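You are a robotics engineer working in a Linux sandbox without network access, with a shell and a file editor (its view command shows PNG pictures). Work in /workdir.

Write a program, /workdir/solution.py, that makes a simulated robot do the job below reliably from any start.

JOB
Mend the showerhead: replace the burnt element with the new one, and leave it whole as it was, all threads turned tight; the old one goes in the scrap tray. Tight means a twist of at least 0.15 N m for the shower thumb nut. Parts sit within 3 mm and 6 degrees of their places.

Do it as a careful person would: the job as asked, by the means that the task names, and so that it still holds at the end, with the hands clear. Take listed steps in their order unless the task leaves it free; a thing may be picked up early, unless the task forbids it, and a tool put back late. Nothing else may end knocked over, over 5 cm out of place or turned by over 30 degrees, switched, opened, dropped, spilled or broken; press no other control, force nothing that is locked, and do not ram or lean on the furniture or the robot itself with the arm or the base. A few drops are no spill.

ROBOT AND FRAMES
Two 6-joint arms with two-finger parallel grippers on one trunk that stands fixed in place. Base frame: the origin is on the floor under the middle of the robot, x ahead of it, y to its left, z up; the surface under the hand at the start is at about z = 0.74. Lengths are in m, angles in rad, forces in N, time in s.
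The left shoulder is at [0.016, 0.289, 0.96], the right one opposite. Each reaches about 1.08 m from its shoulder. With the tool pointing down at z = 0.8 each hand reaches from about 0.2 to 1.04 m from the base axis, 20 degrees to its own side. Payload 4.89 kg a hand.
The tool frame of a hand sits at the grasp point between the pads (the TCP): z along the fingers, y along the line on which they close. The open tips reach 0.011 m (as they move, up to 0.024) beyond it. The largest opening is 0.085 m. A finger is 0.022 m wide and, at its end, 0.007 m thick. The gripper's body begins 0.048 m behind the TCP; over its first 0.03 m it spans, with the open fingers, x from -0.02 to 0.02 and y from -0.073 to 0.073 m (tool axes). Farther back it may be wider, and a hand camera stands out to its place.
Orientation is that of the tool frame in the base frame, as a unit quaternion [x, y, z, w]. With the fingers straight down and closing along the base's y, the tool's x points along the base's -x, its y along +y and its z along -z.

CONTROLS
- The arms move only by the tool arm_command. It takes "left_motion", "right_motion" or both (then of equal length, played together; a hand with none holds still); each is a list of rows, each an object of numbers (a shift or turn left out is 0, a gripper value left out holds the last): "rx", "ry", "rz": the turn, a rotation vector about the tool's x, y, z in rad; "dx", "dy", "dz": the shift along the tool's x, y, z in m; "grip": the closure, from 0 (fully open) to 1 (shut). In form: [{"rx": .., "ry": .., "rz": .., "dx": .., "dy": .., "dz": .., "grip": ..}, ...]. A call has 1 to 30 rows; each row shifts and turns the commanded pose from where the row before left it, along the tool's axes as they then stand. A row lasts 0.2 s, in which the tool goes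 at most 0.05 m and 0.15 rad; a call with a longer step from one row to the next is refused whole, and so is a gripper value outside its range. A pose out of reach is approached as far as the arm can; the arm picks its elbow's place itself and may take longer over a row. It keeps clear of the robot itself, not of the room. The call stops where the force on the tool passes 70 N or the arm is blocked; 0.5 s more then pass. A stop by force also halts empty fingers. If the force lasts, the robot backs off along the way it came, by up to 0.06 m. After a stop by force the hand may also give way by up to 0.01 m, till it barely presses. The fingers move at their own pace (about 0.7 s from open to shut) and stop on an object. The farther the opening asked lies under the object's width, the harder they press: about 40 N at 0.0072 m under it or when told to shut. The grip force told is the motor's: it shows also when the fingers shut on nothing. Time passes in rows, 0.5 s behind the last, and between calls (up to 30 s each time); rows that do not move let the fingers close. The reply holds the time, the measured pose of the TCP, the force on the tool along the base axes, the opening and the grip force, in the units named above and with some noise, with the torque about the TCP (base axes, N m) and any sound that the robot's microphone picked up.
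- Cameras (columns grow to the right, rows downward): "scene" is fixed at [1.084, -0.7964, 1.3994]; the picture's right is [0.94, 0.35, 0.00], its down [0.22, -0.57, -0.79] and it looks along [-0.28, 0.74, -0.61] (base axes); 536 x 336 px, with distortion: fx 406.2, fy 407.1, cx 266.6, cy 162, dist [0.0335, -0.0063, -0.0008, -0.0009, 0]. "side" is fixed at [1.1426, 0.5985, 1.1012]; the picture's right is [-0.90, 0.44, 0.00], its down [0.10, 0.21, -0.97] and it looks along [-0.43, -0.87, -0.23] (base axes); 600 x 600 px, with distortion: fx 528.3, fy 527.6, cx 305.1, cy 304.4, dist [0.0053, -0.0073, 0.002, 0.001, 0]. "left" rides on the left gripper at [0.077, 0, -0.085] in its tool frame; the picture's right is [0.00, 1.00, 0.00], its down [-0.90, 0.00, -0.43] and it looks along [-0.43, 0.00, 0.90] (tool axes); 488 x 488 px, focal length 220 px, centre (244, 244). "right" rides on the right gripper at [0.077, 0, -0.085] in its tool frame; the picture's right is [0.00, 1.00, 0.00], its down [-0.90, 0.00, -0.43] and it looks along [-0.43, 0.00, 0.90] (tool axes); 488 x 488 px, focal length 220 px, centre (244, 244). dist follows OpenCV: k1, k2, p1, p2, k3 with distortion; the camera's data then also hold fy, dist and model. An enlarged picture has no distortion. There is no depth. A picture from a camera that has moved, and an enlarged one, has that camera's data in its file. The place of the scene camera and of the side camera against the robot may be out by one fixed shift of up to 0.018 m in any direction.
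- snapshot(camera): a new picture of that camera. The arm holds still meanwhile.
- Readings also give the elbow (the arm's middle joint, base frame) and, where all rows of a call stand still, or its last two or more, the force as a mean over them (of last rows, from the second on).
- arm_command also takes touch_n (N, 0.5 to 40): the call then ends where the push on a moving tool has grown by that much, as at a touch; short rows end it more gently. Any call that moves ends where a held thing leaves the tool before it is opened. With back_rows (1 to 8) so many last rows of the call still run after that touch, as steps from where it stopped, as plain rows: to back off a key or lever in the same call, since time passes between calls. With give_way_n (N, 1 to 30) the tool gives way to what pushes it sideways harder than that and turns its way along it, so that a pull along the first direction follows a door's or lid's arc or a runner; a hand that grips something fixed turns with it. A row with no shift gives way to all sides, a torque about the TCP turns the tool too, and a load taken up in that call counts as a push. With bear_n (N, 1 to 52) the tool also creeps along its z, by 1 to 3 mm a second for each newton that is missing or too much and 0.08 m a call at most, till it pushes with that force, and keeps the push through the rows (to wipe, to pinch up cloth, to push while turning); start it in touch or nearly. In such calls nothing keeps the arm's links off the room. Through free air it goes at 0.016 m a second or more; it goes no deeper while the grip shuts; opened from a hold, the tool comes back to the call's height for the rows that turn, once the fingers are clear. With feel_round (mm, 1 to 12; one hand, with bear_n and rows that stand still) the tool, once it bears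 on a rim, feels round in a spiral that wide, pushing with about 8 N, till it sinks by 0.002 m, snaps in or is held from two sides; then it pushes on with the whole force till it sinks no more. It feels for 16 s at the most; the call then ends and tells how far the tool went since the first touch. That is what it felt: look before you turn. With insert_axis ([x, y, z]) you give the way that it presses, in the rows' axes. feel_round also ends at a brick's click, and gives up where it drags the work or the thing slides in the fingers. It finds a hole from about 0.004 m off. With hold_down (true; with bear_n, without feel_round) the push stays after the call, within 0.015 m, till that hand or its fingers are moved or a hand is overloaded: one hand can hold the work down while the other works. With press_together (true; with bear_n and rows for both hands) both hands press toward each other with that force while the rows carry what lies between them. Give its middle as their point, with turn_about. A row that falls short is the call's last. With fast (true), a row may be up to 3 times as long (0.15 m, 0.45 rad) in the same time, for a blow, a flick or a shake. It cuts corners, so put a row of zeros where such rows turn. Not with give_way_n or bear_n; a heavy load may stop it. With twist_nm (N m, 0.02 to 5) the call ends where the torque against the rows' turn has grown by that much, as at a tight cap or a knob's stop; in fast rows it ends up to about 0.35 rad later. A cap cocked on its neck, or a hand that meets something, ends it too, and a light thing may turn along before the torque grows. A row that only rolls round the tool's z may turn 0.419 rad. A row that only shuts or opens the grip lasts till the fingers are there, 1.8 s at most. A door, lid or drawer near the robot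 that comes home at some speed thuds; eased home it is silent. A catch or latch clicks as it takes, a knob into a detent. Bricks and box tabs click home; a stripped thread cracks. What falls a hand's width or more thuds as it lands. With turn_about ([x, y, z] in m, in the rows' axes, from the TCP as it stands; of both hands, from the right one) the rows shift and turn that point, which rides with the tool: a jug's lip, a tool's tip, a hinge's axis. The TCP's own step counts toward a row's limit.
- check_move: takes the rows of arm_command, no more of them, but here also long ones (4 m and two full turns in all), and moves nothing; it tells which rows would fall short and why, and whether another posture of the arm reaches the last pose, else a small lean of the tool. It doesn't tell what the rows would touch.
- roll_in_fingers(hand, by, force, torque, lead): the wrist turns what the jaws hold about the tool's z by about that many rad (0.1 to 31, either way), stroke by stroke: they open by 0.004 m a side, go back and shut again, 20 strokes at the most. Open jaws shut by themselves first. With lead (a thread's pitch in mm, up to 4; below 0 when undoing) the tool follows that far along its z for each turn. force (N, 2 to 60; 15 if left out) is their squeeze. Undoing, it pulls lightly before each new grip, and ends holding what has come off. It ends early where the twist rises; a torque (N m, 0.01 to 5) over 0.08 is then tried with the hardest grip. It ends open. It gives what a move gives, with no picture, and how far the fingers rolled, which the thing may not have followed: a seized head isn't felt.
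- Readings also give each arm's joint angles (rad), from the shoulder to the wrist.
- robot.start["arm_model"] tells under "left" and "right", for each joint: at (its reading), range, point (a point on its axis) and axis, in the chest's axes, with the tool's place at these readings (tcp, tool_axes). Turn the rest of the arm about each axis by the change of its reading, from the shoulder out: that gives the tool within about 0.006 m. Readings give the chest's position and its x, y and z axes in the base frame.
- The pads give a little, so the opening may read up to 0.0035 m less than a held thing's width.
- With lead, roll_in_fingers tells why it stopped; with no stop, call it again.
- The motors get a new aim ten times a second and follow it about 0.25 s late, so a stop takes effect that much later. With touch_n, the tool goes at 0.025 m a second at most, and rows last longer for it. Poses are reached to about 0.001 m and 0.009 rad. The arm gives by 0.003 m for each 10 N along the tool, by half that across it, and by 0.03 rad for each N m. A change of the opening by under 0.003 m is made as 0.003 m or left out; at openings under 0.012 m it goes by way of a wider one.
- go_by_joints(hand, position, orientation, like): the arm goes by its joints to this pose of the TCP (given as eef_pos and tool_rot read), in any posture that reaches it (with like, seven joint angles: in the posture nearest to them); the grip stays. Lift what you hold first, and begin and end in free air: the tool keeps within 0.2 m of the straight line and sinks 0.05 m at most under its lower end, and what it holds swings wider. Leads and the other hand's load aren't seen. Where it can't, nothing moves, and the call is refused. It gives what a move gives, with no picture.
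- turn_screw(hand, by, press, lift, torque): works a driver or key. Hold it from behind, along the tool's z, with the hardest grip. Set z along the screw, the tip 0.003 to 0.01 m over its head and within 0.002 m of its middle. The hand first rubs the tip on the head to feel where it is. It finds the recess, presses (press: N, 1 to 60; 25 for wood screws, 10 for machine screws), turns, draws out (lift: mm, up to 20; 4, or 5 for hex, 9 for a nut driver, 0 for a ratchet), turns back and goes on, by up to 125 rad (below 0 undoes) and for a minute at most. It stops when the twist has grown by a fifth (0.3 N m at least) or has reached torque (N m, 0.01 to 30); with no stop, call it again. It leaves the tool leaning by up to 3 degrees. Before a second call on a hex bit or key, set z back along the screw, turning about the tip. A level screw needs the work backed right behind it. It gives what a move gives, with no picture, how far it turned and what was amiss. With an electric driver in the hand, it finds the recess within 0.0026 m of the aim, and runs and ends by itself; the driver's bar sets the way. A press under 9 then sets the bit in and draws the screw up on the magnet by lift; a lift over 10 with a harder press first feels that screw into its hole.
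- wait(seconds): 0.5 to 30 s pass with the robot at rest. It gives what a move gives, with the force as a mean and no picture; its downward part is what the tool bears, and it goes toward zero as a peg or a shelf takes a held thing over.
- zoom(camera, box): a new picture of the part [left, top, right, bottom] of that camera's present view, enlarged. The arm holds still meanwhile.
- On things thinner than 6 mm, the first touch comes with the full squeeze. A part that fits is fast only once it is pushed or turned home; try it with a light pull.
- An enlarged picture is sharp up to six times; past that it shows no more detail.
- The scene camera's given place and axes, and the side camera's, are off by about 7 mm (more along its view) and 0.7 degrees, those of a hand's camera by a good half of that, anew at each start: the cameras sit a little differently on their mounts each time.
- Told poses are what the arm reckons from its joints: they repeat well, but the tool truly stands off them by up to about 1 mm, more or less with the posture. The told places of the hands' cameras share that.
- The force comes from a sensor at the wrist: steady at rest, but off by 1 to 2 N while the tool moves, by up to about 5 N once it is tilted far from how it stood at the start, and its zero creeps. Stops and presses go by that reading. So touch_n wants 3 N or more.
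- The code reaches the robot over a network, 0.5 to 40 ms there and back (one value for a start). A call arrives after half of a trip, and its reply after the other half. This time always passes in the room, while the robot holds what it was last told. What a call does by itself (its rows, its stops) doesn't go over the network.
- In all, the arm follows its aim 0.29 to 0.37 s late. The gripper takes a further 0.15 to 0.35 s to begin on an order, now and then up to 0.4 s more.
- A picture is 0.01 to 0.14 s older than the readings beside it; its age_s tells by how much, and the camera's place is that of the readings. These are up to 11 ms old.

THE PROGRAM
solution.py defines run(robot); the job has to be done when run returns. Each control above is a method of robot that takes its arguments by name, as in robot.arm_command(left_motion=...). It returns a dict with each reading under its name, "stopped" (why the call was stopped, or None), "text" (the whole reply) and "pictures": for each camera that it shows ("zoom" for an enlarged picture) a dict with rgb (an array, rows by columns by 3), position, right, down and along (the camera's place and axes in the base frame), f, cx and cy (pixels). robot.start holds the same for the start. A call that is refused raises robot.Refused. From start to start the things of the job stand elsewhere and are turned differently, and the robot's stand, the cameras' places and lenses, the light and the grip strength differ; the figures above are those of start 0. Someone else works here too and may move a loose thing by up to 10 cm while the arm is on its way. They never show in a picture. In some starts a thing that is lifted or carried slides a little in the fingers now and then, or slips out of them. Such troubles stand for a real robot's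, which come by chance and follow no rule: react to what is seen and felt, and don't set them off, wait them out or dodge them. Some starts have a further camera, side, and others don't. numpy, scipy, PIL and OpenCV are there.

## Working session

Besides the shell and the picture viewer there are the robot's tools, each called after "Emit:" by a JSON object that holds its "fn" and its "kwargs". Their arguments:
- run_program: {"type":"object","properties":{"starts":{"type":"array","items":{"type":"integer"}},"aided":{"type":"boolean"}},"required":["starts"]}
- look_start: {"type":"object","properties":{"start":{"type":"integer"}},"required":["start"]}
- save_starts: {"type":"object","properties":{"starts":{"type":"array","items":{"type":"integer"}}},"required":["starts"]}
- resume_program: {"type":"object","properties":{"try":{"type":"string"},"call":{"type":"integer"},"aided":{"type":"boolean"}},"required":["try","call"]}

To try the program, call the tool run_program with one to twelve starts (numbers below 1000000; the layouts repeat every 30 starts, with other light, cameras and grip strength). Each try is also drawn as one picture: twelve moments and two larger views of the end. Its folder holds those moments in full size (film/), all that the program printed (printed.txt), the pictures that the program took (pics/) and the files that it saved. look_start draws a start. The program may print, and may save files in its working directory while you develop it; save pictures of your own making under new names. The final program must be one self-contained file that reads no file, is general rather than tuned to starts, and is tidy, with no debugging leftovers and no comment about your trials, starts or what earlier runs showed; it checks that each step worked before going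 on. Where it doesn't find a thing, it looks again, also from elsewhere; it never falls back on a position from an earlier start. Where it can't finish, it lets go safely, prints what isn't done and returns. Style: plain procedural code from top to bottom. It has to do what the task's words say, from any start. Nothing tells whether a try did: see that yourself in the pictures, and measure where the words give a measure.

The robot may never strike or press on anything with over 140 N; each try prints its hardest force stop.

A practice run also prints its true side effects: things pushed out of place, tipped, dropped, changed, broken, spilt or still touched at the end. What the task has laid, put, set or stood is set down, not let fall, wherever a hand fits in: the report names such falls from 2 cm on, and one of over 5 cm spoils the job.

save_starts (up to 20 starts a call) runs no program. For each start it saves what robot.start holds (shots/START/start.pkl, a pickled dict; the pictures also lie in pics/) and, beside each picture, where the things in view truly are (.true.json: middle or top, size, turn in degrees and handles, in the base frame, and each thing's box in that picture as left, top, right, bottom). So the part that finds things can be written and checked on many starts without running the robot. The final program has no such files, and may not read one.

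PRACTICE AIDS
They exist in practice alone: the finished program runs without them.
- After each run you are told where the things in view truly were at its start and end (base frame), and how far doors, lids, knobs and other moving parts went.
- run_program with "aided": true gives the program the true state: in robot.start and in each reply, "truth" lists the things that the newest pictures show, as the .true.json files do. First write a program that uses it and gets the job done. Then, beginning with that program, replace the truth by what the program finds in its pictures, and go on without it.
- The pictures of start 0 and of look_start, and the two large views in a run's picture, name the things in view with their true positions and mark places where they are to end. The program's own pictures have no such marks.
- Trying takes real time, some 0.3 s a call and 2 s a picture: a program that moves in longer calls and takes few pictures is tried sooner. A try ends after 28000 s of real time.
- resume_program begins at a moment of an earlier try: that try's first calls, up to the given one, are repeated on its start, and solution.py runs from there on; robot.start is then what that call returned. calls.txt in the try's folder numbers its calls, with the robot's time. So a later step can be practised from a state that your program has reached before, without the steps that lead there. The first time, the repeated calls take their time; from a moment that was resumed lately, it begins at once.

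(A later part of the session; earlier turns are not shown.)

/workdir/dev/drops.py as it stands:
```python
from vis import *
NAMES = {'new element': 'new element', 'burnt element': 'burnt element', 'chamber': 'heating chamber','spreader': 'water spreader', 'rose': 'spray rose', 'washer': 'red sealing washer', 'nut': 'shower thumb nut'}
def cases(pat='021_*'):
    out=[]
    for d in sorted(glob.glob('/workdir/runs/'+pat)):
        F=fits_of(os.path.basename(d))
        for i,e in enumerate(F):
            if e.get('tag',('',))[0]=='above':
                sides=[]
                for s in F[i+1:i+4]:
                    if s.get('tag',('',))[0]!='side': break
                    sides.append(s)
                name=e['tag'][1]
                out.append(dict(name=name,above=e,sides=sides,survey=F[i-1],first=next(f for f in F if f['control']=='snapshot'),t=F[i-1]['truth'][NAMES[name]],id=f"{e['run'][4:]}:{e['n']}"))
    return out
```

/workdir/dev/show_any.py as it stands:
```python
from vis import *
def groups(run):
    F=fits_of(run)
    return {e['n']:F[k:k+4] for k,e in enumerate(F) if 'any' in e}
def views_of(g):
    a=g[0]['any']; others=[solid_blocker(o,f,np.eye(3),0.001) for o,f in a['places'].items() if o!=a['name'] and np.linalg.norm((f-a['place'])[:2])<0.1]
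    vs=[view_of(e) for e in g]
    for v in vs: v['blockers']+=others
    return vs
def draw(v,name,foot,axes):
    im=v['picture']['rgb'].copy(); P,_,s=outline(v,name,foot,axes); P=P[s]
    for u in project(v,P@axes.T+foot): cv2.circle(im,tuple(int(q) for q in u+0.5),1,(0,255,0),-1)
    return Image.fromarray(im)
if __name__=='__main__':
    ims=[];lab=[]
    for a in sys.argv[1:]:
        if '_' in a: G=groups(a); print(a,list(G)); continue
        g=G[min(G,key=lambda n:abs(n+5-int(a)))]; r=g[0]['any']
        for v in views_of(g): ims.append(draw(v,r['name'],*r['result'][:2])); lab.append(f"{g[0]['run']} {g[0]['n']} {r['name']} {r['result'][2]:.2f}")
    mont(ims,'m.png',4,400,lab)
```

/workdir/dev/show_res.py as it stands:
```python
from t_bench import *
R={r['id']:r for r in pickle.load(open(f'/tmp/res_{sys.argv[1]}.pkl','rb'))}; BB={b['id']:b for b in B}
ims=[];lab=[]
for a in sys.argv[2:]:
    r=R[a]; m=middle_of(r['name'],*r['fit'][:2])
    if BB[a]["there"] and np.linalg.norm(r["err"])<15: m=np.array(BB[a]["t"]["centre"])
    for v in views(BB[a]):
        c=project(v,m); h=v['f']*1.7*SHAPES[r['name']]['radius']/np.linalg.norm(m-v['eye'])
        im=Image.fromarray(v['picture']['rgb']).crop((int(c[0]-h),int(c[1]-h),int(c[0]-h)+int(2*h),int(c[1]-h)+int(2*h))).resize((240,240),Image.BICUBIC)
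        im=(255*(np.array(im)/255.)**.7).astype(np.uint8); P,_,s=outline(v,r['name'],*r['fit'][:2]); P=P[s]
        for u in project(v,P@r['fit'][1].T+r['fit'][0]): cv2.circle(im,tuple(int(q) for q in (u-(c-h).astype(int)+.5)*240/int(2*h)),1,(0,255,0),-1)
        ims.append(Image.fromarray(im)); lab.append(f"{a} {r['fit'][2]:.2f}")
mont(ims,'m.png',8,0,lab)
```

Emit:
{"fn": "run_program", "kwargs": {"starts": [150,151,152,153,154,155,156,157,158,159,160,161], "aided": true}}

```text
start 150: the program ran to its end; ended at 1786 s after 971 calls; force stops 0; side effects: none; picture: runs/028_start150/film.png
truly, at the start (base frame, m): showerhead body middle [0.86, -0.098, 0.802], turned 105.0 degrees; new element middle [0.822, -0.428, 0.764], turned 159.0 degrees; spray rose middle [0.869, -0.133, 0.814], turned 105.0 degrees; shower thumb nut middle [0.869, -0.133, 0.859], turned 105.0 degrees; shower scrap top [0.735, 0.09, 0.752], turned 90.0 degrees; showerhead leaflet middle [0.548, -0.112, 0.873], turned 90.0 degrees; scrap tray middle [0.735, 0.09, 0.759], turned 90.0 degrees
truly, at the end (base frame, m): showerhead body middle [0.86, -0.098, 0.802], turned 105.0 degrees; new element middle [0.822, -0.428, 0.764], turned 159.0 degrees; heating chamber middle [0.726, -0.481, 0.768], turned 105.0 degrees; water spreader middle [0.738, -0.041, 0.752], turned 105.0 degrees; spray rose middle [0.743, -0.271, 0.78], turned 105.0 degrees; red sealing washer middle [0.824, -0.531, 0.75], turned 107.0 degrees; shower thumb nut middle [0.848, -0.352, 0.756], turned -33.0 degrees; burnt element middle [0.699, -0.105, 0.759], turned 14.0 degrees; shower scrap top [0.745, 0.088, 0.752], turned 89.0 degrees
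[318]  the burnt element lost
[463]  the burnt element lost
[712]  the burnt element lost
[956]  the burnt element lost
[1087]  the fingers met something on their way to the burnt element
[1302]  the burnt element lost
[1522]  the burnt element lost
[1778]  the burnt element lost
[1786] not done: take off the burnt element; fit the new element; fit the chamber; fit the spreader; fit th
end at 1786.5 calls 971

start 151: the program ran to its end; ended at 838 s after 587 calls; force stops 0; side effects: none; picture: runs/028_start151/film.png
truly, at the start (base frame, m): showerhead body middle [0.867, -0.155, 0.802], turned 110.0 degrees; new element middle [0.648, -0.348, 0.764], turned -20.0 degrees; spray rose middle [0.88, -0.19, 0.814], turned 110.0 degrees; red sealing washer middle [0.88, -0.19, 0.848], turned 110.0 degrees; shower thumb nut middle [0.88, -0.19, 0.859], turned 110.0 degrees; shower scrap top [0.695, 0.154, 0.752], turned 89.0 degrees; showerhead leaflet middle [0.503, -0.15, 0.873], turned 90.0 degrees; scrap tray middle [0.695, 0.154, 0.759], turned 89.0 degrees; repair board middle [0.776, -0.137, 0.744], turned 89.0 degrees
truly, at the end (base frame, m): showerhead body middle [0.87, -0.155, 0.802], turned 110.0 degrees; new element middle [0.883, -0.191, 0.794], turned -71.0 degrees; spray rose middle [0.882, -0.19, 0.814], turned 110.0 degrees; red sealing washer middle [0.883, -0.19, 0.848], turned 112.0 degrees; shower thumb nut middle [0.882, -0.19, 0.859], turned -109.0 degrees; burnt element middle [0.695, 0.156, 0.768], turned 112.0 degrees; shower scrap top [0.695, 0.155, 0.752], turned 89.0 degrees; showerhead leaflet middle [0.503, -0.15, 0.873], turned 90.0 degrees
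[219]  the spreader lost
[254]  the spreader lost
[356]  the burnt element lost
[553]  the washer lost
[783]  the burnt element lost
end at 837.7 calls 587

start 152: the program ran to its end; ended at 1231 s after 844 calls; force stops 0; side effects: none; picture: runs/028_start152/film.png
truly, at the start (base frame, m): showerhead body middle [0.769, -0.102, 0.802], turned 76.0 degrees; new element middle [0.745, -0.262, 0.764], turned 64.0 degrees; spray rose middle [0.76, -0.138, 0.814], turned 76.0 degrees; red sealing washer middle [0.76, -0.138, 0.848], turned 76.0 degrees; shower thumb nut middle [0.76, -0.138, 0.859], turned 76.0 degrees; shower scrap top [0.704, 0.242, 0.752], turned 90.0 degrees; showerhead leaflet middle [0.501, -0.074, 0.873], turned 91.0 degrees; scrap tray middle [0.704, 0.242, 0.759], turned 90.0 degrees
truly, at the end (base frame, m): showerhead body middle [0.771, -0.103, 0.802], turned 75.0 degrees; new element middle [0.761, -0.138, 0.794], turned 73.0 degrees; spray rose middle [0.762, -0.138, 0.814], turned 67.0 degrees; red sealing washer middle [0.761, -0.138, 0.848], turned -113.0 degrees; shower thumb nut middle [0.761, -0.138, 0.859], turned -142.0 degrees; burnt element middle [0.684, 0.13, 0.764], turned 68.0 degrees; shower scrap top [0.705, 0.242, 0.752], turned 90.0 degrees
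[237]  the spreader lost
[483]  the rose lost
[516]  the rose lost
[549]  the rose lost
[612]  the washer lost
[698]  the washer lost
[923]  the washer lost
[1166]  the left hand does not reach that far
[1170]  the right hand does not reach that far
[1185]  the left hand does not reach that far
[1189]  the right hand does not reach that far
[1204]  the left hand does not reach that far
[1208]  the right hand does not reach that far
[1223]  the left hand does not reach that far
[1227]  the right hand does not reach that far
[1231] not done: scrap the burnt element
end at 1231.4 calls 844

start 153: the program ran to its end; ended at 2151 s after 1015 calls; force stops 1, the hardest at 70 N; side effects: none; picture: runs/028_start153/film.png
truly, at the start (base frame, m): showerhead body middle [0.863, -0.16, 0.802], turned 95.0 degrees; new element middle [0.754, -0.134, 0.764], turned -29.0 degrees; spray rose middle [0.866, -0.197, 0.814], turned 95.0 degrees; red sealing washer middle [0.866, -0.197, 0.848], turned 95.0 degrees; shower thumb nut middle [0.866, -0.197, 0.859], turned 95.0 degrees; shower scrap top [0.693, 0.204, 0.752], turned 90.0 degrees; showerhead leaflet middle [0.501, -0.085, 0.873], turned 89.0 degrees; scrap tray middle [0.693, 0.204, 0.759], turned 90.0 degrees; repair board middle [0.776, -0.087, 0.744], turned 90.0 degrees
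truly, at the end (base frame, m): showerhead body middle [0.863, -0.161, 0.802], turned 96.0 degrees; new element middle [0.87, -0.237, 0.8], turned 83.0 degrees; heating chamber middle [0.683, -0.207, 0.768], turned 97.0 degrees; water spreader middle [0.744, -0.038, 0.752], turned 95.0 degrees; spray rose middle [0.746, -0.341, 0.78], turned 96.0 degrees; red sealing washer middle [0.661, -0.09, 0.75], turned 97.0 degrees; shower thumb nut middle [0.69, 0.056, 0.756], turned -37.0 degrees; burnt element middle [0.659, -0.013, 0.764], turned 118.0 degrees; shower scrap top [0.693, 0.204, 0.752], turned 90.0 degrees
[264]  the chamber lost
[309]  the burnt element lost
[367]  the new element lost
[609]  the fingers met something on their way to the new element
[892]  the fingers met something on their way to the new element
[1179]  the fingers met something on their way to the new element
[1292]  the right hand was stopped in row 3 (right hand): the force on the tool passed its limit a
[1577]  the fingers met something on their way to the new element
[1861]  the fingers met something on their way to the new element
[2145]  the fingers met something on their way to the new element
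[2151] not done: fit the new element; fit the chamber; fit the spreader; fit the rose; fit the washer; fit 
end at 2151.4 calls 1015

start 154: the program ran to its end; ended at 849 s after 588 calls; force stops 0; side effects: none; picture: runs/028_start154/film.png
truly, at the start (base frame, m): showerhead body middle [0.73, -0.12, 0.802], turned 127.0 degrees; new element middle [0.737, -0.311, 0.764], turned -59.0 degrees; spray rose middle [0.753, -0.149, 0.814], turned 127.0 degrees; red sealing washer middle [0.753, -0.149, 0.848], turned 127.0 degrees; shower thumb nut middle [0.753, -0.149, 0.859], turned 127.0 degrees; shower scrap top [0.702, 0.143, 0.752], turned 89.0 degrees; scrap tray middle [0.702, 0.143, 0.759], turned 89.0 degrees; showerhead leaflet middle [0.503, -0.15, 0.873], turned 90.0 degrees
truly, at the end (base frame, m): showerhead body middle [0.731, -0.119, 0.802], turned 126.0 degrees; new element middle [0.752, -0.149, 0.794], turned -55.0 degrees; spray rose middle [0.753, -0.149, 0.814], turned 117.0 degrees; red sealing washer middle [0.752, -0.149, 0.848], turned 123.0 degrees; shower thumb nut middle [0.753, -0.149, 0.859], turned -90.0 degrees; burnt element middle [0.701, 0.143, 0.768], turned 113.0 degrees; shower scrap top [0.702, 0.144, 0.752], turned 89.0 degrees; showerhead leaflet middle [0.503, -0.15, 0.873], turned 90.0 degrees
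[196]  the rose lost
[262]  the chamber lost
[388]  the chamber lost
[420]  the chamber lost
[522]  the rose lost
[793]  the burnt element lost
end at 848.9 calls 588

start 155: the program ran to its end; ended at 1053 s after 663 calls; force stops 0; side effects: none; picture: runs/028_start155/film.png
truly, at the start (base frame, m): showerhead body middle [0.768, -0.227, 0.802], turned 117.0 degrees; new element middle [0.713, -0.388, 0.764], turned -58.0 degrees; spray rose middle [0.785, -0.26, 0.814], turned 117.0 degrees; red sealing washer middle [0.785, -0.26, 0.848], turned 117.0 degrees; shower thumb nut middle [0.785, -0.26, 0.859], turned 117.0 degrees; shower scrap top [0.737, 0.055, 0.752], turned 91.0 degrees; scrap tray middle [0.737, 0.055, 0.759], turned 91.0 degrees; showerhead leaflet middle [0.547, -0.217, 0.873], turned 91.0 degrees; red t-shirt middle [0.874, 0.307, 0.772], its own corners (two of the hem, then the upper outer ends) [[0.892, 0.316, 0.761], [0.871, 0.322, 0.741], [0.855, 0.247, 0.741], [0.85, 0.412, 0.747]], the middle of its top edge [0.812, 0.311, 0.741], 19% lying open
truly, at the end (base frame, m): showerhead body middle [0.769, -0.228, 0.802], turned 116.0 degrees; new element middle [0.786, -0.261, 0.794], turned -64.0 degrees; spray rose middle [0.785, -0.261, 0.814], turned 111.0 degrees; red sealing washer middle [0.786, -0.261, 0.848], turned 113.0 degrees; shower thumb nut middle [0.785, -0.262, 0.859], turned -111.0 degrees; burnt element middle [0.737, 0.055, 0.768], turned 113.0 degrees; shower scrap top [0.737, 0.055, 0.752], turned 91.0 degrees; showerhead leaflet middle [0.547, -0.217, 0.873], turned 91.0 degrees
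[295]  the burnt element lost
[316]  the burnt element lost
[508]  the rose lost
[617]  the nut lost
end at 1052.8 calls 663

start 156: the program ran to its end; ended at 992 s after 617 calls; force stops 0; side effects: none; picture: runs/028_start156/film.png
truly, at the start (base frame, m): showerhead body middle [0.867, -0.078, 0.802], turned 114.0 degrees; new element middle [0.747, -0.158, 0.764], turned -106.0 degrees; spray rose middle [0.882, -0.111, 0.814], turned 114.0 degrees; red sealing washer middle [0.882, -0.111, 0.848], turned 114.0 degrees; shower thumb nut middle [0.882, -0.111, 0.859], turned 114.0 degrees; shower scrap top [0.693, 0.198, 0.752], turned 91.0 degrees; scrap tray middle [0.693, 0.198, 0.759], turned 91.0 degrees; showerhead leaflet middle [0.5, -0.099, 0.873], turned 90.0 degrees; repair board middle [0.784, -0.09, 0.744], turned 91.0 degrees
truly, at the end (base frame, m): showerhead body middle [0.867, -0.077, 0.802], turned 114.0 degrees; new element middle [0.882, -0.112, 0.794], turned 114.0 degrees; spray rose middle [0.882, -0.112, 0.814], turned 109.0 degrees; red sealing washer middle [0.882, -0.112, 0.848], turned 108.0 degrees; shower thumb nut middle [0.882, -0.111, 0.859], turned -106.0 degrees; burnt element middle [0.692, 0.201, 0.768], turned 112.0 degrees; shower scrap top [0.693, 0.198, 0.752], turned 91.0 degrees
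[205]  the rose lost
[358]  the new element lost
[514]  the new element lost
[699]  the washer lost
end at 992.0 calls 617

start 157: the program ran to its end; ended at 886 s after 584 calls; force stops 0; side effects: none; picture: runs/028_start157/film.png
truly, at the start (base frame, m): showerhead body middle [0.803, -0.143, 0.802], turned 107.0 degrees; new element middle [0.864, -0.402, 0.764], turned -154.0 degrees; spray rose middle [0.814, -0.178, 0.814], turned 107.0 degrees; red sealing washer middle [0.814, -0.178, 0.848], turned 107.0 degrees; shower thumb nut middle [0.814, -0.178, 0.859], turned 107.0 degrees; shower scrap top [0.739, 0.099, 0.752], turned 91.0 degrees; showerhead leaflet middle [0.553, -0.2, 0.873], turned 90.0 degrees; scrap tray middle [0.739, 0.099, 0.759], turned 91.0 degrees; repair board middle [0.828, -0.19, 0.744], turned 91.0 degrees
truly, at the end (base frame, m): showerhead body middle [0.804, -0.143, 0.802], turned 106.0 degrees; new element middle [0.814, -0.177, 0.794], turned -75.0 degrees; spray rose middle [0.814, -0.178, 0.814], turned 111.0 degrees; red sealing washer middle [0.814, -0.178, 0.848], turned 110.0 degrees; shower thumb nut middle [0.814, -0.178, 0.859], turned -118.0 degrees; burnt element middle [0.738, 0.099, 0.768], turned 112.0 degrees; shower scrap top [0.739, 0.099, 0.752], turned 91.0 degrees; showerhead leaflet middle [0.553, -0.2, 0.873], turned 90.0 degrees
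[232]  the spreader lost
[334]  the new element lost
[363]  the new element lost
[545]  the rose lost
[569]  the rose lost
end at 885.9 calls 584

start 158: the program ran to its end; ended at 808 s after 554 calls; force stops 0; side effects: none; picture: runs/028_start158/film.png
truly, at the start (base frame, m): showerhead body middle [0.852, -0.162, 0.802], turned 66.0 degrees; new element middle [0.719, -0.24, 0.764], turned 81.0 degrees; spray rose middle [0.837, -0.196, 0.814], turned 66.0 degrees; red sealing washer middle [0.837, -0.196, 0.848], turned 66.0 degrees; shower thumb nut middle [0.837, -0.196, 0.859], turned 66.0 degrees; shower scrap top [0.696, 0.038, 0.752], turned 90.0 degrees; showerhead leaflet middle [0.503, -0.25, 0.873], turned 90.0 degrees; scrap tray middle [0.696, 0.038, 0.759], turned 90.0 degrees; red t-shirt middle [0.824, 0.308, 0.772], its own corners (two of the hem, then the upper outer ends) [[0.842, 0.316, 0.761], [0.821, 0.322, 0.741], [0.805, 0.247, 0.741], [0.8, 0.412, 0.747]], the middle of its top edge [0.761, 0.311, 0.741], 19% lying open; repair board middle [0.781, -0.252, 0.744], turned 90.0 degrees
truly, at the end (base frame, m): showerhead body middle [0.853, -0.162, 0.802], turned 64.0 degrees; new element middle [0.836, -0.194, 0.794], turned 64.0 degrees; spray rose middle [0.836, -0.195, 0.814], turned 65.0 degrees; red sealing washer middle [0.836, -0.196, 0.848], turned 65.0 degrees; shower thumb nut middle [0.836, -0.195, 0.859], turned -104.0 degrees; burnt element middle [0.696, 0.039, 0.768], turned 68.0 degrees; shower scrap top [0.696, 0.038, 0.752], turned 90.0 degrees; showerhead leaflet middle [0.503, -0.25, 0.873], turned 90.0 degrees
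[134]  the nut lost
[480]  the washer lost
[726]  the burnt element lost
[756]  the burnt element lost
end at 807.6 calls 554

start 159: the program ran to its end; ended at 766 s after 500 calls; force stops 0; side effects: shower burnt was dropped, not set down; picture: runs/028_start159/film.png
truly, at the start (base frame, m): showerhead body middle [0.746, -0.085, 0.802], turned 121.0 degrees; new element middle [0.705, -0.31, 0.764], turned -128.0 degrees; spray rose middle [0.765, -0.117, 0.814], turned 121.0 degrees; red sealing washer middle [0.765, -0.117, 0.848], turned 121.0 degrees; shower thumb nut middle [0.765, -0.117, 0.859], turned 121.0 degrees; shower scrap top [0.694, 0.157, 0.752], turned 91.0 degrees; scrap tray middle [0.694, 0.157, 0.759], turned 91.0 degrees; showerhead leaflet middle [0.5, -0.175, 0.873], turned 89.0 degrees; red t-shirt middle [0.824, 0.407, 0.772], its own corners (two of the hem, then the upper outer ends) [[0.842, 0.416, 0.761], [0.821, 0.422, 0.741], [0.805, 0.347, 0.741], [0.8, 0.512, 0.747]], the middle of its top edge [0.762, 0.411, 0.741], 19% lying open; repair board middle [0.786, -0.131, 0.744], turned 91.0 degrees
truly, at the end (base frame, m): showerhead body middle [0.746, -0.084, 0.802], turned 120.0 degrees; new element middle [0.763, -0.116, 0.794], turned -59.0 degrees; spray rose middle [0.763, -0.116, 0.814], turned 120.0 degrees; red sealing washer middle [0.763, -0.117, 0.848], turned 117.0 degrees; shower thumb nut middle [0.764, -0.117, 0.859], turned -103.0 degrees; burnt element middle [0.693, 0.144, 0.768], turned 118.0 degrees; shower scrap top [0.694, 0.157, 0.752], turned 91.0 degrees; showerhead leaflet middle [0.5, -0.175, 0.873], turned 89.0 degrees
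[223]  the spreader lost
[756]  the burnt element lost
end at 765.8 calls 500

start 160: the program ran to its end; ended at 1590 s after 1085 calls; force stops 0; side effects: none; picture: runs/028_start160/film.png
truly, at the start (base frame, m): showerhead body middle [0.855, -0.443, 0.802], turned 84.0 degrees; new element middle [0.73, -0.453, 0.764], turned 116.0 degrees; spray rose middle [0.851, -0.48, 0.814], turned 84.0 degrees; red sealing washer middle [0.851, -0.48, 0.848], turned 84.0 degrees; shower thumb nut middle [0.851, -0.48, 0.859], turned 84.0 degrees; shower scrap top [0.735, 0.04, 0.752], turned 90.0 degrees; showerhead leaflet middle [0.553, -0.25, 0.873], turned 90.0 degrees; scrap tray middle [0.735, 0.04, 0.759], turned 90.0 degrees
truly, at the end (base frame, m): showerhead body middle [0.857, -0.444, 0.802], turned 83.0 degrees; new element middle [0.853, -0.481, 0.794], turned 83.0 degrees; spray rose middle [0.853, -0.481, 0.814], turned 83.0 degrees; red sealing washer middle [0.852, -0.481, 0.848], turned 82.0 degrees; shower thumb nut middle [0.853, -0.481, 0.859], turned -136.0 degrees; burnt element middle [0.734, 0.042, 0.768], turned 68.0 degrees; shower scrap top [0.735, 0.04, 0.752], turned 90.0 degrees; showerhead leaflet middle [0.553, -0.25, 0.873], turned 90.0 degrees
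[439]  the spreader lost
[467]  the spreader lost
[560]  the fingers met something on their way to the spreader
[672]  the fingers met something on their way to the spreader
[845]  the spreader lost
[1076]  the spreader lost
[1286]  the rose lost
end at 1590.4 calls 1085

start 161: the program ran to its end; ended at 1156 s after 735 calls; force stops 0; side effects: none; picture: runs/028_start161/film.png
truly, at the start (base frame, m): showerhead body middle [0.832, -0.113, 0.802], turned 95.0 degrees; new element middle [0.786, -0.303, 0.764], turned -17.0 degrees; spray rose middle [0.835, -0.149, 0.814], turned 95.0 degrees; red sealing washer middle [0.835, -0.149, 0.848], turned 95.0 degrees; shower thumb nut middle [0.835, -0.149, 0.859], turned 95.0 degrees; shower scrap top [0.688, 0.125, 0.752], turned 91.0 degrees; showerhead leaflet middle [0.503, -0.15, 0.873], turned 90.0 degrees; scrap tray middle [0.688, 0.125, 0.759], turned 91.0 degrees; repair board middle [0.78, -0.163, 0.744], turned 91.0 degrees
truly, at the end (base frame, m): showerhead body middle [0.834, -0.113, 0.802], turned 94.0 degrees; new element middle [0.837, -0.149, 0.794], turned -86.0 degrees; spray rose middle [0.837, -0.149, 0.814], turned 94.0 degrees; red sealing washer middle [0.836, -0.15, 0.848], turned 95.0 degrees; shower thumb nut middle [0.837, -0.15, 0.859], turned -27.0 degrees; burnt element middle [0.687, 0.125, 0.768], turned 112.0 degrees; shower scrap top [0.688, 0.125, 0.752], turned 91.0 degrees; showerhead leaflet middle [0.503, -0.15, 0.873], turned 90.0 degrees
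[140]  the nut lost
[296]  the burnt element lost
[420]  the burnt element lost
[761]  the nut lost
[978]  the burnt element lost
end at 1155.5 calls 735
```

```bash
cd /workdir
grep "##\|anyhow" runs/028_start150/log.txt | cut -c1-150 | sed -n 9,60p;  echo; tail -42 runs/028_start152/log.txt | head -24 | cut -c1-200
```

```text
 316.8 ## forced drop burnt element
 318.1 ##  the burnt element lost
 405.1 c284   anyhow burnt element q 0.33 mid [ 743.1 -110.8  759.4] tilt 90 err [ 1.1 -0.8 -0.6] tilt 90 t 35
 459.9 ## forced drop burnt element
 462.9 ##  the burnt element lost
 535.0 c360   anyhow burnt element q 0.35 mid [ 746.6 -121.   759.4] tilt 90 err [ 0.6 -1.   0.4] tilt 90 t 36
 664.3 c432   anyhow burnt element q 0.33 mid [ 697.8 -104.1  760. ] tilt 93 err [-0.2 -0.1  1. ] tilt 90 t 35
 712.2 ##  the burnt element lost
 789.1 c503   anyhow burnt element q 0.18 mid [ 911.9 -184.6  792.9] tilt 63 err [212.9 -79.6  33.9] tilt 90 t 40
 828.5 c515   anyhow burnt element q 0.25 mid [822.4 -60.5 751. ] tilt 106 err [123.4  44.5  -8. ] tilt 90 t 37
 869.9 c527   anyhow burnt element q 0.11 mid [735.8 161.1 764.5] tilt 85 err [ 36.8 266.1   5.5] tilt 90 t 35
 909.3 c539   anyhow burnt element q 0.39 mid [679.4 105.6 752.1] tilt 90 err [-19.6 210.6  -6.9] tilt 90 t 34
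 956.0 ##  the burnt element lost
1040.5 c616   anyhow burnt element q 0.35 mid [682.2 107.2 751.2] tilt 92 err [-16.8 212.2  -7.8] tilt 90 t 34
1086.8 ##  the fingers met something on their way to the burnt element
1175.8 c701   anyhow burnt element q 0.11 mid [737.2 160.1 770. ] tilt 84 err [ 38.2 265.1  11. ] tilt 90 t 35
1215.3 c713   anyhow burnt element q 0.11 mid [797.4  97.3 771.5] tilt 85 err [ 98.4 202.3  12.5] tilt 90 t 37
1254.8 c725   anyhow burnt element q 0.34 mid [684.7  96.4 752.9] tilt 91 err [-14.3 201.4  -6.1] tilt 90 t 37
1301.8 ##  the burnt element lost
1394.6 c811   anyhow burnt element q 0.11 mid [802.   98.6 763.9] tilt 73 err [103.  203.6   4.9] tilt 90 t 38
1434.3 c823   anyhow burnt element q 0.09 mid [799.1  90.2 769.1] tilt 76 err [100.1 195.2  10.1] tilt 90 t 38
1473.7 c835   anyhow burnt element q 0.32 mid [687.2 105.8 752.5] tilt 93 err [-11.8 210.8  -6.5] tilt 90 t 37
1521.6 ##  the burnt element lost
1613.4 c922   anyhow burnt element q 0.13 mid [743.6 154.5 768.3] tilt 89 err [ 44.6 259.5   9.3] tilt 90 t 34
1652.6 c934   anyhow burnt element q 0.11 mid [801.2  99.2 769.1] tilt 65 err [102.2 204.2  10.1] tilt 90 t 34
1692.0 c946   anyhow burnt element q 0.10 mid [799.8  67.7 776.7] tilt 65 err [100.8 172.7  17.7] tilt 90 t 34
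1733.2 c958   anyhow burnt element q 0.34 mid [689.8  91.7 751.7] tilt 91 err [ -9.2 196.7  -7.3] tilt 90 t 34
1778.2 ##  the burnt element lost
1786.5 ## not done: take off the burnt element; fit the new element; fit the chamber; fit the spreader; fit th

1174.2 c807 go_ 0 r [ 759.6 -149.9 1156.5] [0.1 0.1] F [ 0.6 -0.1 -0.5] Mz -0.01 gap 0.0851 f 0.0
1177.6 c809 arm 12 r [684.8 128.9 902.8] [-89.9   0. ] F [ 0.6 -0.8 -0.2] Mz 0.0 gap 0.0851 f 0.0
1178.4 c810 go_ 0 r [684.9 128.7 902.6] [-89.9   0.1] F [ 0.  -0.9 -0.2] Mz 0.0 gap 0.0851 f 0.1
1178.4 c811   fit burnt element q 0.78 [684.7 129.  747.2] moved [0.2 0.4 0. ] yaw 67.6 tilt 0.0 err [ 0.7 -1.  -0.8] yaw 68 tilt 0 t 0.4
1179.9 c812 arm 1 l [ 503.3  449.2 1119.2] [-1.   0.3] F [-0.9  0.8 -0.5] Mz -0.02 gap 0.0408 f 0.0
1182.9 c813 arm 28 r [ 679.   128.3 1114.3] [-1.8 -0.2] F [ 0.3 -0.6 -0.4] Mz 0.01 gap 0.0851 f 0.1 right hand out of reach, approached as far as the arm can: row 12 (row 12: joint 3 at its end (1 is 
1185.2 c814 arm 22 l [ 639.5  203.7 1121.2] [0.3 0.1] F [-1.  18.4  4. ] Mz 0.76 gap 0.0408 f 0.0 left hand out of reach, approached as far as the arm can: row 8 (row 8: the arm would meet the other a
1185.2 ##  the left hand does not reach that far
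1186.0 c815 arm 1 r [ 685.7  126.7 1115.3] [-2.1  0. ] F [  0.2 -17.8  -4.7] Mz 0.06 gap 0.0851 f 0.0
1188.5 c816 arm 9 l [ 503.5  449.3 1118. ] [-1.3  0.2] F [-0.5  0.4 -0.8] Mz -0.01 gap 0.0408 f 0.0
1189.3 c817 arm 12 r [ 679.5  128.9 1113.5] [-1.9 -0.2] F [ 0.5 -0.7 -0.1] Mz -0.01 gap 0.0851 f 0.1 right hand out of reach, approached as far as the arm can: row 1 (row 1: joint 3 at its end (1 is a
1189.3 ##  the right hand does not reach that far
1190.2 c818 arm 1 r [ 679.4  128.8 1113.7] [-1.9 -0.2] F [ 0.4 -0.7  0.1] Mz -0.02 gap 0.0851 f 0.0
1192.4 c819 arm 8 r [ 760.  -149.9 1155.9] [ 0.1 -0.1] F [0.3 0.1 0.1] Mz 0.0 gap 0.0851 f 0.1
1193.2 c820 go_ 0 r [ 760.  -149.9 1156.6] [ 0.1 -0.1] F [ 0.3  0.2 -0.5] Mz -0.01 gap 0.0851 f 0.1
1196.4 c822 arm 12 r [684.7 129.3 902.9] [-90.1  -0.2] F [ 0.3 -0.4  0.4] Mz -0.02 gap 0.0851 f 0.1
1197.2 c823 go_ 0 r [684.5 128.9 902. ] [-90.   -0.1] F [ 0.6 -1.   0.1] Mz 0.01 gap 0.0851 f 0.0
1197.2 c824   fit burnt element q 0.77 [684.5 128.5 747.2] moved [-0.3 -0.4  0. ] yaw 67.6 tilt 0.0 err [ 0.5 -1.5 -0.8] yaw 68 tilt 0 t 0.5
1198.8 c825 arm 1 l [ 504.1  449.3 1118.1] [-1.3  0.3] F [-0.7  0.9 -0.5] Mz -0.02 gap 0.0408 f 0.1
1201.8 c826 arm 28 r [ 679.3  128.4 1112.6] [-2.3 -0.3] F [ 0.2  0.  -0.9] Mz 0.0 gap 0.0851 f 0.0 right hand out of reach, approached as far as the arm can: row 12 (row 12: joint 3 at its end (1 is a
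1204.0 c827 arm 22 l [ 637.4  203.5 1119.4] [ 0.  -0.1] F [-2.4 17.5  2.4] Mz 0.65 gap 0.0408 f 0.1 left hand out of reach, approached as far as the arm can: row 8 (row 8: the arm would meet the other
1204.0 ##  the left hand does not reach that far
1204.9 c828 arm 1 r [ 684.7  126.2 1113.5] [-2.7  0. ] F [  2.6 -16.1  -3.9] Mz -0.1 gap 0.0851 f 0.1
1207.3 c829 arm 9 l [ 504.   449.4 1118.4] [-1.3  0.2] F [ 0.4  0.7 -0.5] Mz 0.0 gap 0.0408 f 0.1
```

```bash
cd /workdir; grep "##\|anyhow" runs/028_start153/log.txt | cut -c1-150 | sed -n 12,60p;  echo; tail -22 runs/028_start159/log.txt | cut -c1-200; cat runs/028_start159/printed.txt
```

```text
 309.3 ##  the burnt element lost
 339.7 ## done: take off the burnt element
 362.8 ## forced drop new element
 367.1 ##  the new element lost
 431.6 c297   anyhow new element q 0.14 mid [ 825.6 -180.8  777.2] tilt 102 err [-43.4  56.2 -22.8] tilt 91 t 37
 473.1 c309   anyhow new element q 0.27 mid [ 859.9 -117.8  757.3] tilt 93 err [ -9.1 119.2 -42.7] tilt 91 t 36
 513.2 c321   anyhow new element q 0.08 mid [683.5 271.  751.7] tilt 88 err [-185.5  508.   -48.3] tilt 91 t 34
 554.6 c333   anyhow new element q 0.19 mid [ 903.4 -208.8  784. ] tilt 110 err [ 34.4  28.2 -16. ] tilt 91 t 32
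 608.6 ##  the fingers met something on their way to the new element
 679.3 c405   anyhow new element q 0.25 mid [ 855.8 -113.9  756.3] tilt 86 err [-13.2 122.1 -43.7] tilt 91 t 35
 719.0 c417   anyhow new element q 0.19 mid [ 828.6 -211.3  786.1] tilt 114 err [-40.4  24.7 -13.9] tilt 91 t 40
 758.5 c429   anyhow new element q 0.25 mid [ 859.9 -118.6  756.7] tilt 93 err [ -9.1 117.4 -43.3] tilt 91 t 36
 798.6 c441   anyhow new element q 0.09 mid [699.4 242.4 763.1] tilt 90 err [-169.6  478.4  -36.9] tilt 91 t 34
 840.0 c453   anyhow new element q 0.18 mid [ 906.4 -204.   816.8] tilt 100 err [37.4 32.  16.8] tilt 91 t 32
 892.4 ##  the fingers met something on their way to the new element
 965.7 c525   anyhow new element q 0.26 mid [ 860.7 -120.2  755.7] tilt 91 err [ -9.3 116.8 -44.3] tilt 91 t 34
1005.5 c537   anyhow new element q 0.18 mid [ 827.  -213.4  783.2] tilt 107 err [-43.   23.6 -16.8] tilt 91 t 39
1045.0 c549   anyhow new element q 0.26 mid [ 856.1 -117.4  755.4] tilt 88 err [-13.9 119.6 -44.6] tilt 91 t 34
1085.1 c561   anyhow new element q 0.08 mid [690.  270.9 753.3] tilt 88 err [-180.   507.9  -46.7] tilt 91 t 36
1126.9 c573   anyhow new element q 0.18 mid [ 906.7 -205.7  815.4] tilt 97 err [36.7 31.3 15.4] tilt 91 t 33
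1179.1 ##  the fingers met something on their way to the new element
1251.3 c645   anyhow new element q 0.30 mid [ 856.1 -119.8  754. ] tilt 91 err [-13.9 117.2 -46. ] tilt 91 t 36
1292.4 ##  the right hand was stopped in row 3 (right hand): the force on the tool passed its limit a
1362.5 c707   anyhow new element q 0.27 mid [ 860.4 -118.2  757.5] tilt 88 err [ -9.6 118.8 -42.5] tilt 91 t 38
1402.2 c719   anyhow new element q 0.15 mid [ 827.5 -207.7  787.6] tilt 118 err [-42.5  29.3 -12.4] tilt 91 t 44
1443.5 c731   anyhow new element q 0.22 mid [ 857.5 -113.8  764.4] tilt 83 err [-12.5 123.2 -35.6] tilt 91 t 38
1483.6 c743   anyhow new element q 0.09 mid [699.4 242.5 763.1] tilt 91 err [-170.6  479.5  -36.9] tilt 91 t 36
1525.1 c755   anyhow new element q 0.18 mid [ 907.5 -204.2  809. ] tilt 99 err [37.5 32.8  9. ] tilt 91 t 33
1577.2 ##  the fingers met something on their way to the new element
1647.2 c827   anyhow new element q 0.28 mid [ 856.2 -118.2  756.8] tilt 85 err [-13.8 118.8 -43.2] tilt 91 t 34
1687.1 c839   anyhow new element q 0.17 mid [ 828.3 -212.1  786. ] tilt 107 err [-41.7  24.9 -14. ] tilt 91 t 40
1726.9 c851   anyhow new element q 0.24 mid [ 858.  -115.5  765.2] tilt 83 err [-12.  121.5 -34.8] tilt 91 t 35
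1767.1 c863   anyhow new element q 0.09 mid [689.4 270.8 765.6] tilt 88 err [-180.6  507.8  -34.4] tilt 91 t 34
1808.6 c875   anyhow new element q 0.17 mid [ 918.3 -207.6  747.4] tilt 97 err [ 48.3  29.4 -52.6] tilt 91 t 32
1860.6 ##  the fingers met something on their way to the new element
1930.0 c947   anyhow new element q 0.22 mid [ 858.9 -116.5  761.2] tilt 83 err [-11.1 120.5 -38.8] tilt 91 t 32
1969.6 c959   anyhow new element q 0.18 mid [ 829.5 -211.7  787.2] tilt 114 err [-40.5  25.3 -12.8] tilt 91 t 38
2012.0 c971   anyhow new element q 0.08 mid [680.9 276.7 753.7] tilt 84 err [-189.1  513.7  -46.3] tilt 91 t 34
2053.2 c983   anyhow new element q 0.24 mid [ 860.3 -120.9  756. ] tilt 93 err [ -9.7 116.1 -44. ] tilt 91 t 35
2092.8 c995   anyhow new element q 0.18 mid [ 905.1 -205.5  783.9] tilt 113 err [ 35.1  31.5 -16.1] tilt 91 t 31
2145.0 ##  the fingers met something on their way to the new element
2151.4 ## not done: fit the new element; fit the chamber; fit the spreader; fit the rose; fit the washer; fit 

 735.7 c479 arm 1 r [ 763.1 -117.1  902.7] [-90.    0.1] F [-0.5 -0.8  0. ] Mz -0.01 gap 0.0848 f 0.2
 738.8 c480 arm 12 r [ 760.2 -150.1 1157.1] [ 0.2 -0.1] F [-0.8  0.   0.1] Mz 0.0 gap 0.0848 f 0.0
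 739.6 c481 go_ 0 r [ 760.1 -150.1 1158.2] [ 0.1 -0.1] F [-0.6  0.2 -0.4] Mz -0.02 gap 0.0848 f 0.0
 742.7 c483 arm 12 r [680.   46.2 903.9] [-90.   0.] F [-0.5 -0.5  0.5] Mz -0.01 gap 0.0848 f 0.2
 743.6 c484 go_ 0 r [680.3  46.  902.5] [-89.9   0.1] F [-0.5 -0.5  0.3] Mz -0.01 gap 0.0848 f 0.1
 743.6 c485   fit burnt element q 0.59 [680.1  46.2 747.7] moved [-0.1  0.2  0. ] yaw -68.0 tilt 0.0 err [ 0.1 -0.8 -0.3] yaw 111 tilt 0 t 0.4
 745.6 c486 arm 1 r [680.3  46.  902.5] [-89.9   0.1] F [-0.6 -0.3  0.4] Mz -0.01 gap 0.0407 f 0.1
 746.5 c487 go_ 0 r [680.3  46.  902.5] [-90.4   0.1] F [-1.  -0.8  0.6] Mz -0.01 gap 0.0407 f 0.1
 747.7 c488 arm 3 r [680.3  46.1 807.1] [-90.4  -0. ] F [-0.8  0.   0.2] Mz 0.01 gap 0.0407 f 0.1
 749.2 c489 arm 4 touch_n r [680.2  46.2 787.8] [-90.4   0.1] F [-1.1 -0.7  0.7] Mz 0.01 gap 0.0407 f 0.0
 750.4 c490 arm 1 r [680.1  46.3 787.8] [-90.4   0.1] F [-1.  -0.6  1. ] Mz 0.01 gap 0.0216 f 27.3
 752.9 c491 arm 9 r [680.2  46.2 911.9] [-90.4   0.1] F [-0.5 -0.6 -0.7] Mz -0.02 gap 0.0216 f 26.2
 753.7 c492 arm 1 r [692.9  74.9 912.7] [-89.8   0.1] F [-1.  -0.1 -0.1] Mz 0.01 gap 0.0216 f 26.9
 754.5 c493 go_ 0 r [692.9  74.7 912. ] [-89.8   0.1] F [-1.  -0.6  0.1] Mz -0.01 gap 0.0216 f 27.1
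 754.5 ## forced drop burnt element
 756.5 c495 arm 3 r [693.5 157.9 911.8] [-89.8   0.2] F [-0.4 -1.   0.2] Mz 0.01 gap 0.0349 f 0.1 heard: thud
 756.5 ##  the burnt element lost
 758.1 c496 arm 1 r [693.5 157.8 911.9] [-89.8   0.2] F [-0.4 -1.1  0.2] Mz 0.01 gap 0.0853 f 0.1
 761.2 c497 arm 12 r [ 699.8   -0.1 1157.3] [0.2 0. ] F [-0.6 -0.2 -0.4] Mz 0.0 gap 0.0853 f 0.0
 762.0 c498 go_ 0 r [ 699.6   -0.3 1157.6] [ 0. -0.] F [-0.5 -1.  -0.1] Mz 0.01 gap 0.0853 f 0.1
 762.0 ## done: scrap the burnt element
 765.8 c500 arm 15 r [ 500.3 -449.9 1119.7] [-0.  -0.1] F [-1.   0.3 -0.3] Mz 0.0 gap 0.0853 f 0.0
[223]  the spreader lost
[756]  the burnt element lost
end at 765.8 calls 500
```

```bash
cd /workdir; export PYTHONPATH=$PYTHONPATH:/workdir:/workdir/dev; grep "candid\|anyhow" runs/028_start153/log.txt | cut -c1-150 | sed -n 4,22p; awk '$1>660 && $1<912' runs/028_start150/log.txt | grep -v "go_ 0" | cut -c1-150 | head -44; python3 dev/show_any.py 028_start153 297 333 417 028_start150 539
```

```text
 326.0    candidates burnt element [ 860.6 -108.3] [692.1 253.4] [658.  -18.5]* [ 874.  -200.6]
 375.1    candidates new element [ 860.3 -108.2] [689.7 253.7] [ 881.9 -244.3]
 395.9    candidates new element [859.6 -98.6]
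 405.9    candidates new element [ 861.1 -106.4] [692.9 252.7]
 420.0    candidates new element [ 859.8 -108.7] [690.3 252.9] [ 881.8 -244. ]
 431.6 c297   anyhow new element q 0.14 mid [ 825.6 -180.8  777.2] tilt 102 err [-43.4  56.2 -22.8] tilt 91 t 37
 473.1 c309   anyhow new element q 0.27 mid [ 859.9 -117.8  757.3] tilt 93 err [ -9.1 119.2 -42.7] tilt 91 t 36
 513.2 c321   anyhow new element q 0.08 mid [683.5 271.  751.7] tilt 88 err [-185.5  508.   -48.3] tilt 91 t 34
 554.6 c333   anyhow new element q 0.19 mid [ 903.4 -208.8  784. ] tilt 110 err [ 34.4  28.2 -16. ] tilt 91 t 32
 589.6    candidates new element [ 858.4 -100. ]
 595.6    candidates new element [ 859.7 -106.4] [693.9 252.8]
 624.8    candidates new element [ 860.8 -108.3] [690.7 253.5] [ 882.8 -243.9]
 643.6    candidates new element [859.8 -99.1]
 653.6    candidates new element [ 862.4 -106.4] [692.6 252.8]
 667.8    candidates new element [ 860.  -108.6] [690.4 254.3] [ 882.6 -244.9]
 679.3 c405   anyhow new element q 0.25 mid [ 855.8 -113.9  756.3] tilt 86 err [-13.2 122.1 -43.7] tilt 91 t 35
 719.0 c417   anyhow new element q 0.19 mid [ 828.6 -211.3  786.1] tilt 114 err [-40.4  24.7 -13.9] tilt 91 t 40
 758.5 c429   anyhow new element q 0.25 mid [ 859.9 -118.6  756.7] tilt 93 err [ -9.1 117.4 -43.3] tilt 91 t 36
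 798.6 c441   anyhow new element q 0.09 mid [699.4 242.4 763.1] tilt 90 err [-169.6  478.4  -36.9] tilt 91 t 34
 661.0 c427 arm 5 r [696.3 -65.4 957.5] [-90.1  -0.1] F [ 0.7 -0.1  0.4] Mz -0.01 gap 0.0846 f 0.1
 663.4 c430 arm 4 r [ 640.  -185.4  957.1] [-90.1   0.1] F [ 0.4  0.5 -0.2] Mz -0.02 gap 0.0846 f 0.3
 664.3 c432   anyhow burnt element q 0.33 mid [ 697.8 -104.1  760. ] tilt 93 err [-0.2 -0.1  1. ] tilt 90 t 35
 695.3 c433 arm 1 r [ 639.8 -185.5  957.2] [-90.   0.] F [ 0.2  0.3 -0.3] Mz -0.01 gap 0.0846 f 0.0
 698.4 c434 arm 12 r [ 759.3 -149.8 1157.4] [-0.  -0.2] F [ 0.6 -0.4 -0.2] Mz 0.01 gap 0.0846 f 0.1
 701.2 c437 arm 1 r [ 760.1 -150.3 1157.6] [-0.1 -0.2] F [ 0.3 -0.2  0.1] Mz -0.01 gap 0.0406 f 0.0
 705.1 c438 arm 16 r [ 697.7 -116.7  928.5] [ 91.  -31.2] F [0.5 1.  0.3] Mz 0.04 gap 0.0406 f 0.0
 707.3 c440 arm 3 r [ 697.9 -116.1  812.2] [ 91.  -31.3] F [0.4 0.9 0.9] Mz 0.05 gap 0.0406 f 0.0
 709.6 c441 arm 8 touch_n r [ 697.8 -116.5  775.6] [ 91.  -31.3] F [0.1 1.7 0.8] Mz 0.02 gap 0.0406 f 0.1
 710.9 c442 arm 1 r [ 697.7 -116.6  775.5] [ 91.  -31.3] F [0.  1.3 1. ] Mz 0.02 gap 0.0226 f 26.3
 712.2 c443 arm 11 r [ 697.9 -116.7  833.8] [ 91.  -31.3] F [-0.1  1.3  0.1] Mz -0.02 gap 0.0 f 19.3 stopped in row 5 (right hand): the held thing lef
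 712.2 ##  the burnt element lost
 713.7 c444 arm 1 r [ 697.8 -116.6  834.1] [ 91.  -31.3] F [0.  1.3 0.1] Mz 0.0 gap 0.0452 f 0.0
 715.0 c445 arm 3 r [ 698.1 -116.6  929.4] [ 91.  -31.2] F [0.3 1.5 0. ] Mz 0.03 gap 0.0452 f 0.1
 716.5 c446 arm 4 r [ 698.8 -205.   928.9] [91.   0.1] F [0.2 0.1 0.2] Mz 0.01 gap 0.0452 f 0.1
 718.0 c447 arm 1 r [ 698.8 -205.3  928.7] [91.   0.2] F [0.1 0.3 0.1] Mz 0.01 gap 0.085 f 0.0
 721.1 c448 arm 12 r [ 758.9 -149.1 1157.6] [-0. -0.] F [ 0.  -0.2 -0.1] Mz -0.02 gap 0.085 f 0.1
 725.5 c451 arm 12 r [ 870.1 -134.6  902.8] [-90.2   0.1] F [-0.1 -0.1  0.2] Mz 0.0 gap 0.085 f 0.0
 726.4 c453   fit body q 0.77 [ 869.9 -134.   747.5] moved [-0.2  0.2 -0. ] yaw -75.9 tilt 0.0  t 0.3
 726.4 c454   fit burnt element q 0.14 [ 866.1 -134.   777.5] moved [-3.8  0.   0. ] yaw -83.7 tilt 0.0 err [167.1 -29.   33.5] yaw 14 tilt 90 t 0.4
 728.1 c455 arm 1 r [ 869.8 -134.6  902.3] [-90.2   0. ] F [ 0.  -0.1  0.1] Mz 0.02 gap 0.085 f 0.0
 731.2 c456 arm 12 r [ 760.2 -149.8 1156.2] [-0.2 -0. ] F [ 0.5  0.3 -0.2] Mz -0.02 gap 0.085 f 0.2
 732.1    candidates burnt element [850.4 -47.6] [736.9 137.5] [ 699.6 -109. ]
 735.6 c459 arm 12 r [850.8 -47.5 903.3] [-89.8  -0.2] F [0.3 0.4 0.5] Mz 0.01 gap 0.085 f 0.1
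 736.5 c461   fit burnt element q 0.26 [857.4 -65.7 747.5] moved [  7. -18.   0.] yaw -75.8 tilt 0.0 err [158.4  39.3   3.5] yaw 14 tilt 90 t 0.5
 739.0 c462 arm 6 r [735.1 136.3 902.1] [-89.9  -0.2] F [ 0.6 -0.5  0.2] Mz 0.01 gap 0.085 f 0.0
 739.9 c464   fit burnt element q 0.20 [708.5 140.7 747.5] moved [-28.4   3.2  -0. ] yaw 47.0 tilt 0.0 err [  9.5 245.7   3.5] yaw 14 tilt 90 t 0.5
 742.6 c465 arm 7 r [ 699.2 -108.9  902.6] [-89.8   0. ] F [0.2 0.2 1. ] Mz 0.0 gap 0.085 f 0.0
 743.5 c467   fit burnt element q 0.28 [ 695.9 -103.2  747.5] moved [-3.6  5.8  0. ] yaw 66.8 tilt 0.0 err [-3.1  1.8  3.5] yaw 14 tilt 90 t 0.5
 745.0 c468 arm 1 r [ 699.3 -108.7  902.6] [-89.8  -0.1] F [0.3 0.3 1. ] Mz 0.01 gap 0.085 f 0.1
 748.1 c469 arm 12 r [ 759.5 -400.4 1156.6] [-0.2 -0.2] F [0.5 0.1 0.1] Mz -0.01 gap 0.085 f 0.0
 749.0    candidates burnt element [845.7 -41.1] [ 699.  -106.4]*
 753.5 c472 arm 12 r [845.5 -42.1 902.8] [-90.   0.] F [0.6 0.  0.4] Mz 0.0 gap 0.085 f 0.1
 755.4 c474   fit burnt element q 0.25 [857.6 -66.1 747.5] moved [ 11.9 -25.    0. ] yaw -76.6 tilt 0.0 err [158.6  38.9   3.5] yaw 14 tilt 90 t 0.5
 757.6 c475 arm 5 r [ 699.2 -106.9  902.2] [-90.   0.] F [0.6 0.3 0.2] Mz 0.0 gap 0.085 f 0.1
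 758.5 c477   fit burnt element q 0.22 [ 697.4 -105.1  747.5] moved [-1.7  1.3 -0. ] yaw 77.3 tilt 0.0 err [-1.6 -0.1  3.5] yaw 14 tilt 90 t 0.5
 760.0 c478 arm 1 r [ 699.5 -106.6  902.3] [-90.   0.] F [0.7 0.2 0.1] Mz 0.0 gap 0.085 f 0.0
 763.2 c479 arm 12 r [ 699.9    0.1 1156.8] [0.2 0.2] F [ 0.3 -0.3  0.3] Mz -0.01 gap 0.085 f 0.1
 764.1    candidates burnt element [850.7 -47.9] [ 698.7 -103.5]
 767.7 c482 arm 12 r [850.6 -47.4 903.3] [-90.1   0.2] F [0.2 0.1 0.3] Mz 0.02 gap 0.085 f 0.0
 768.6 c484   fit burnt element q 0.25 [857.6 -66.2 747.5] moved [  6.9 -18.3   0. ] yaw -75.9 tilt 0.0 err [158.6  38.8   3.5] yaw 14 tilt 90 t 0.5
 770.9 c485 arm 5 r [ 699.1 -103.8  902.7] [-90.    0.1] F [ 0.6 -0.1  0.4] Mz 0.01 gap 0.085 f 0.1
 771.7 c487   fit burnt element q 0.25 [ 696.  -102.7  747.5] moved [-2.7  0.8 -0. ] yaw 70.5 tilt 0.0 err [-3.   2.3  3.5] yaw 14 tilt 90 t 0.5
 773.2 c488 arm 1 r [ 698.9 -103.1  902.6] [-90.    0.1] F [ 0.7 -0.1  0.7] Mz -0.01 gap 0.085 f 0.0
028_start153 [288, 300, 312, 324, 396, 408, 420, 432, 444, 516, 528, 540, 552, 564, 636, 698, 710, 722, 734, 746, 818, 830, 842, 854, 866, 938, 950, 962, 974, 986]
028_start150 [275, 351, 423, 494, 506, 518, 530, 607, 692, 704, 716, 802, 814, 826, 913, 925, 937, 949]
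```

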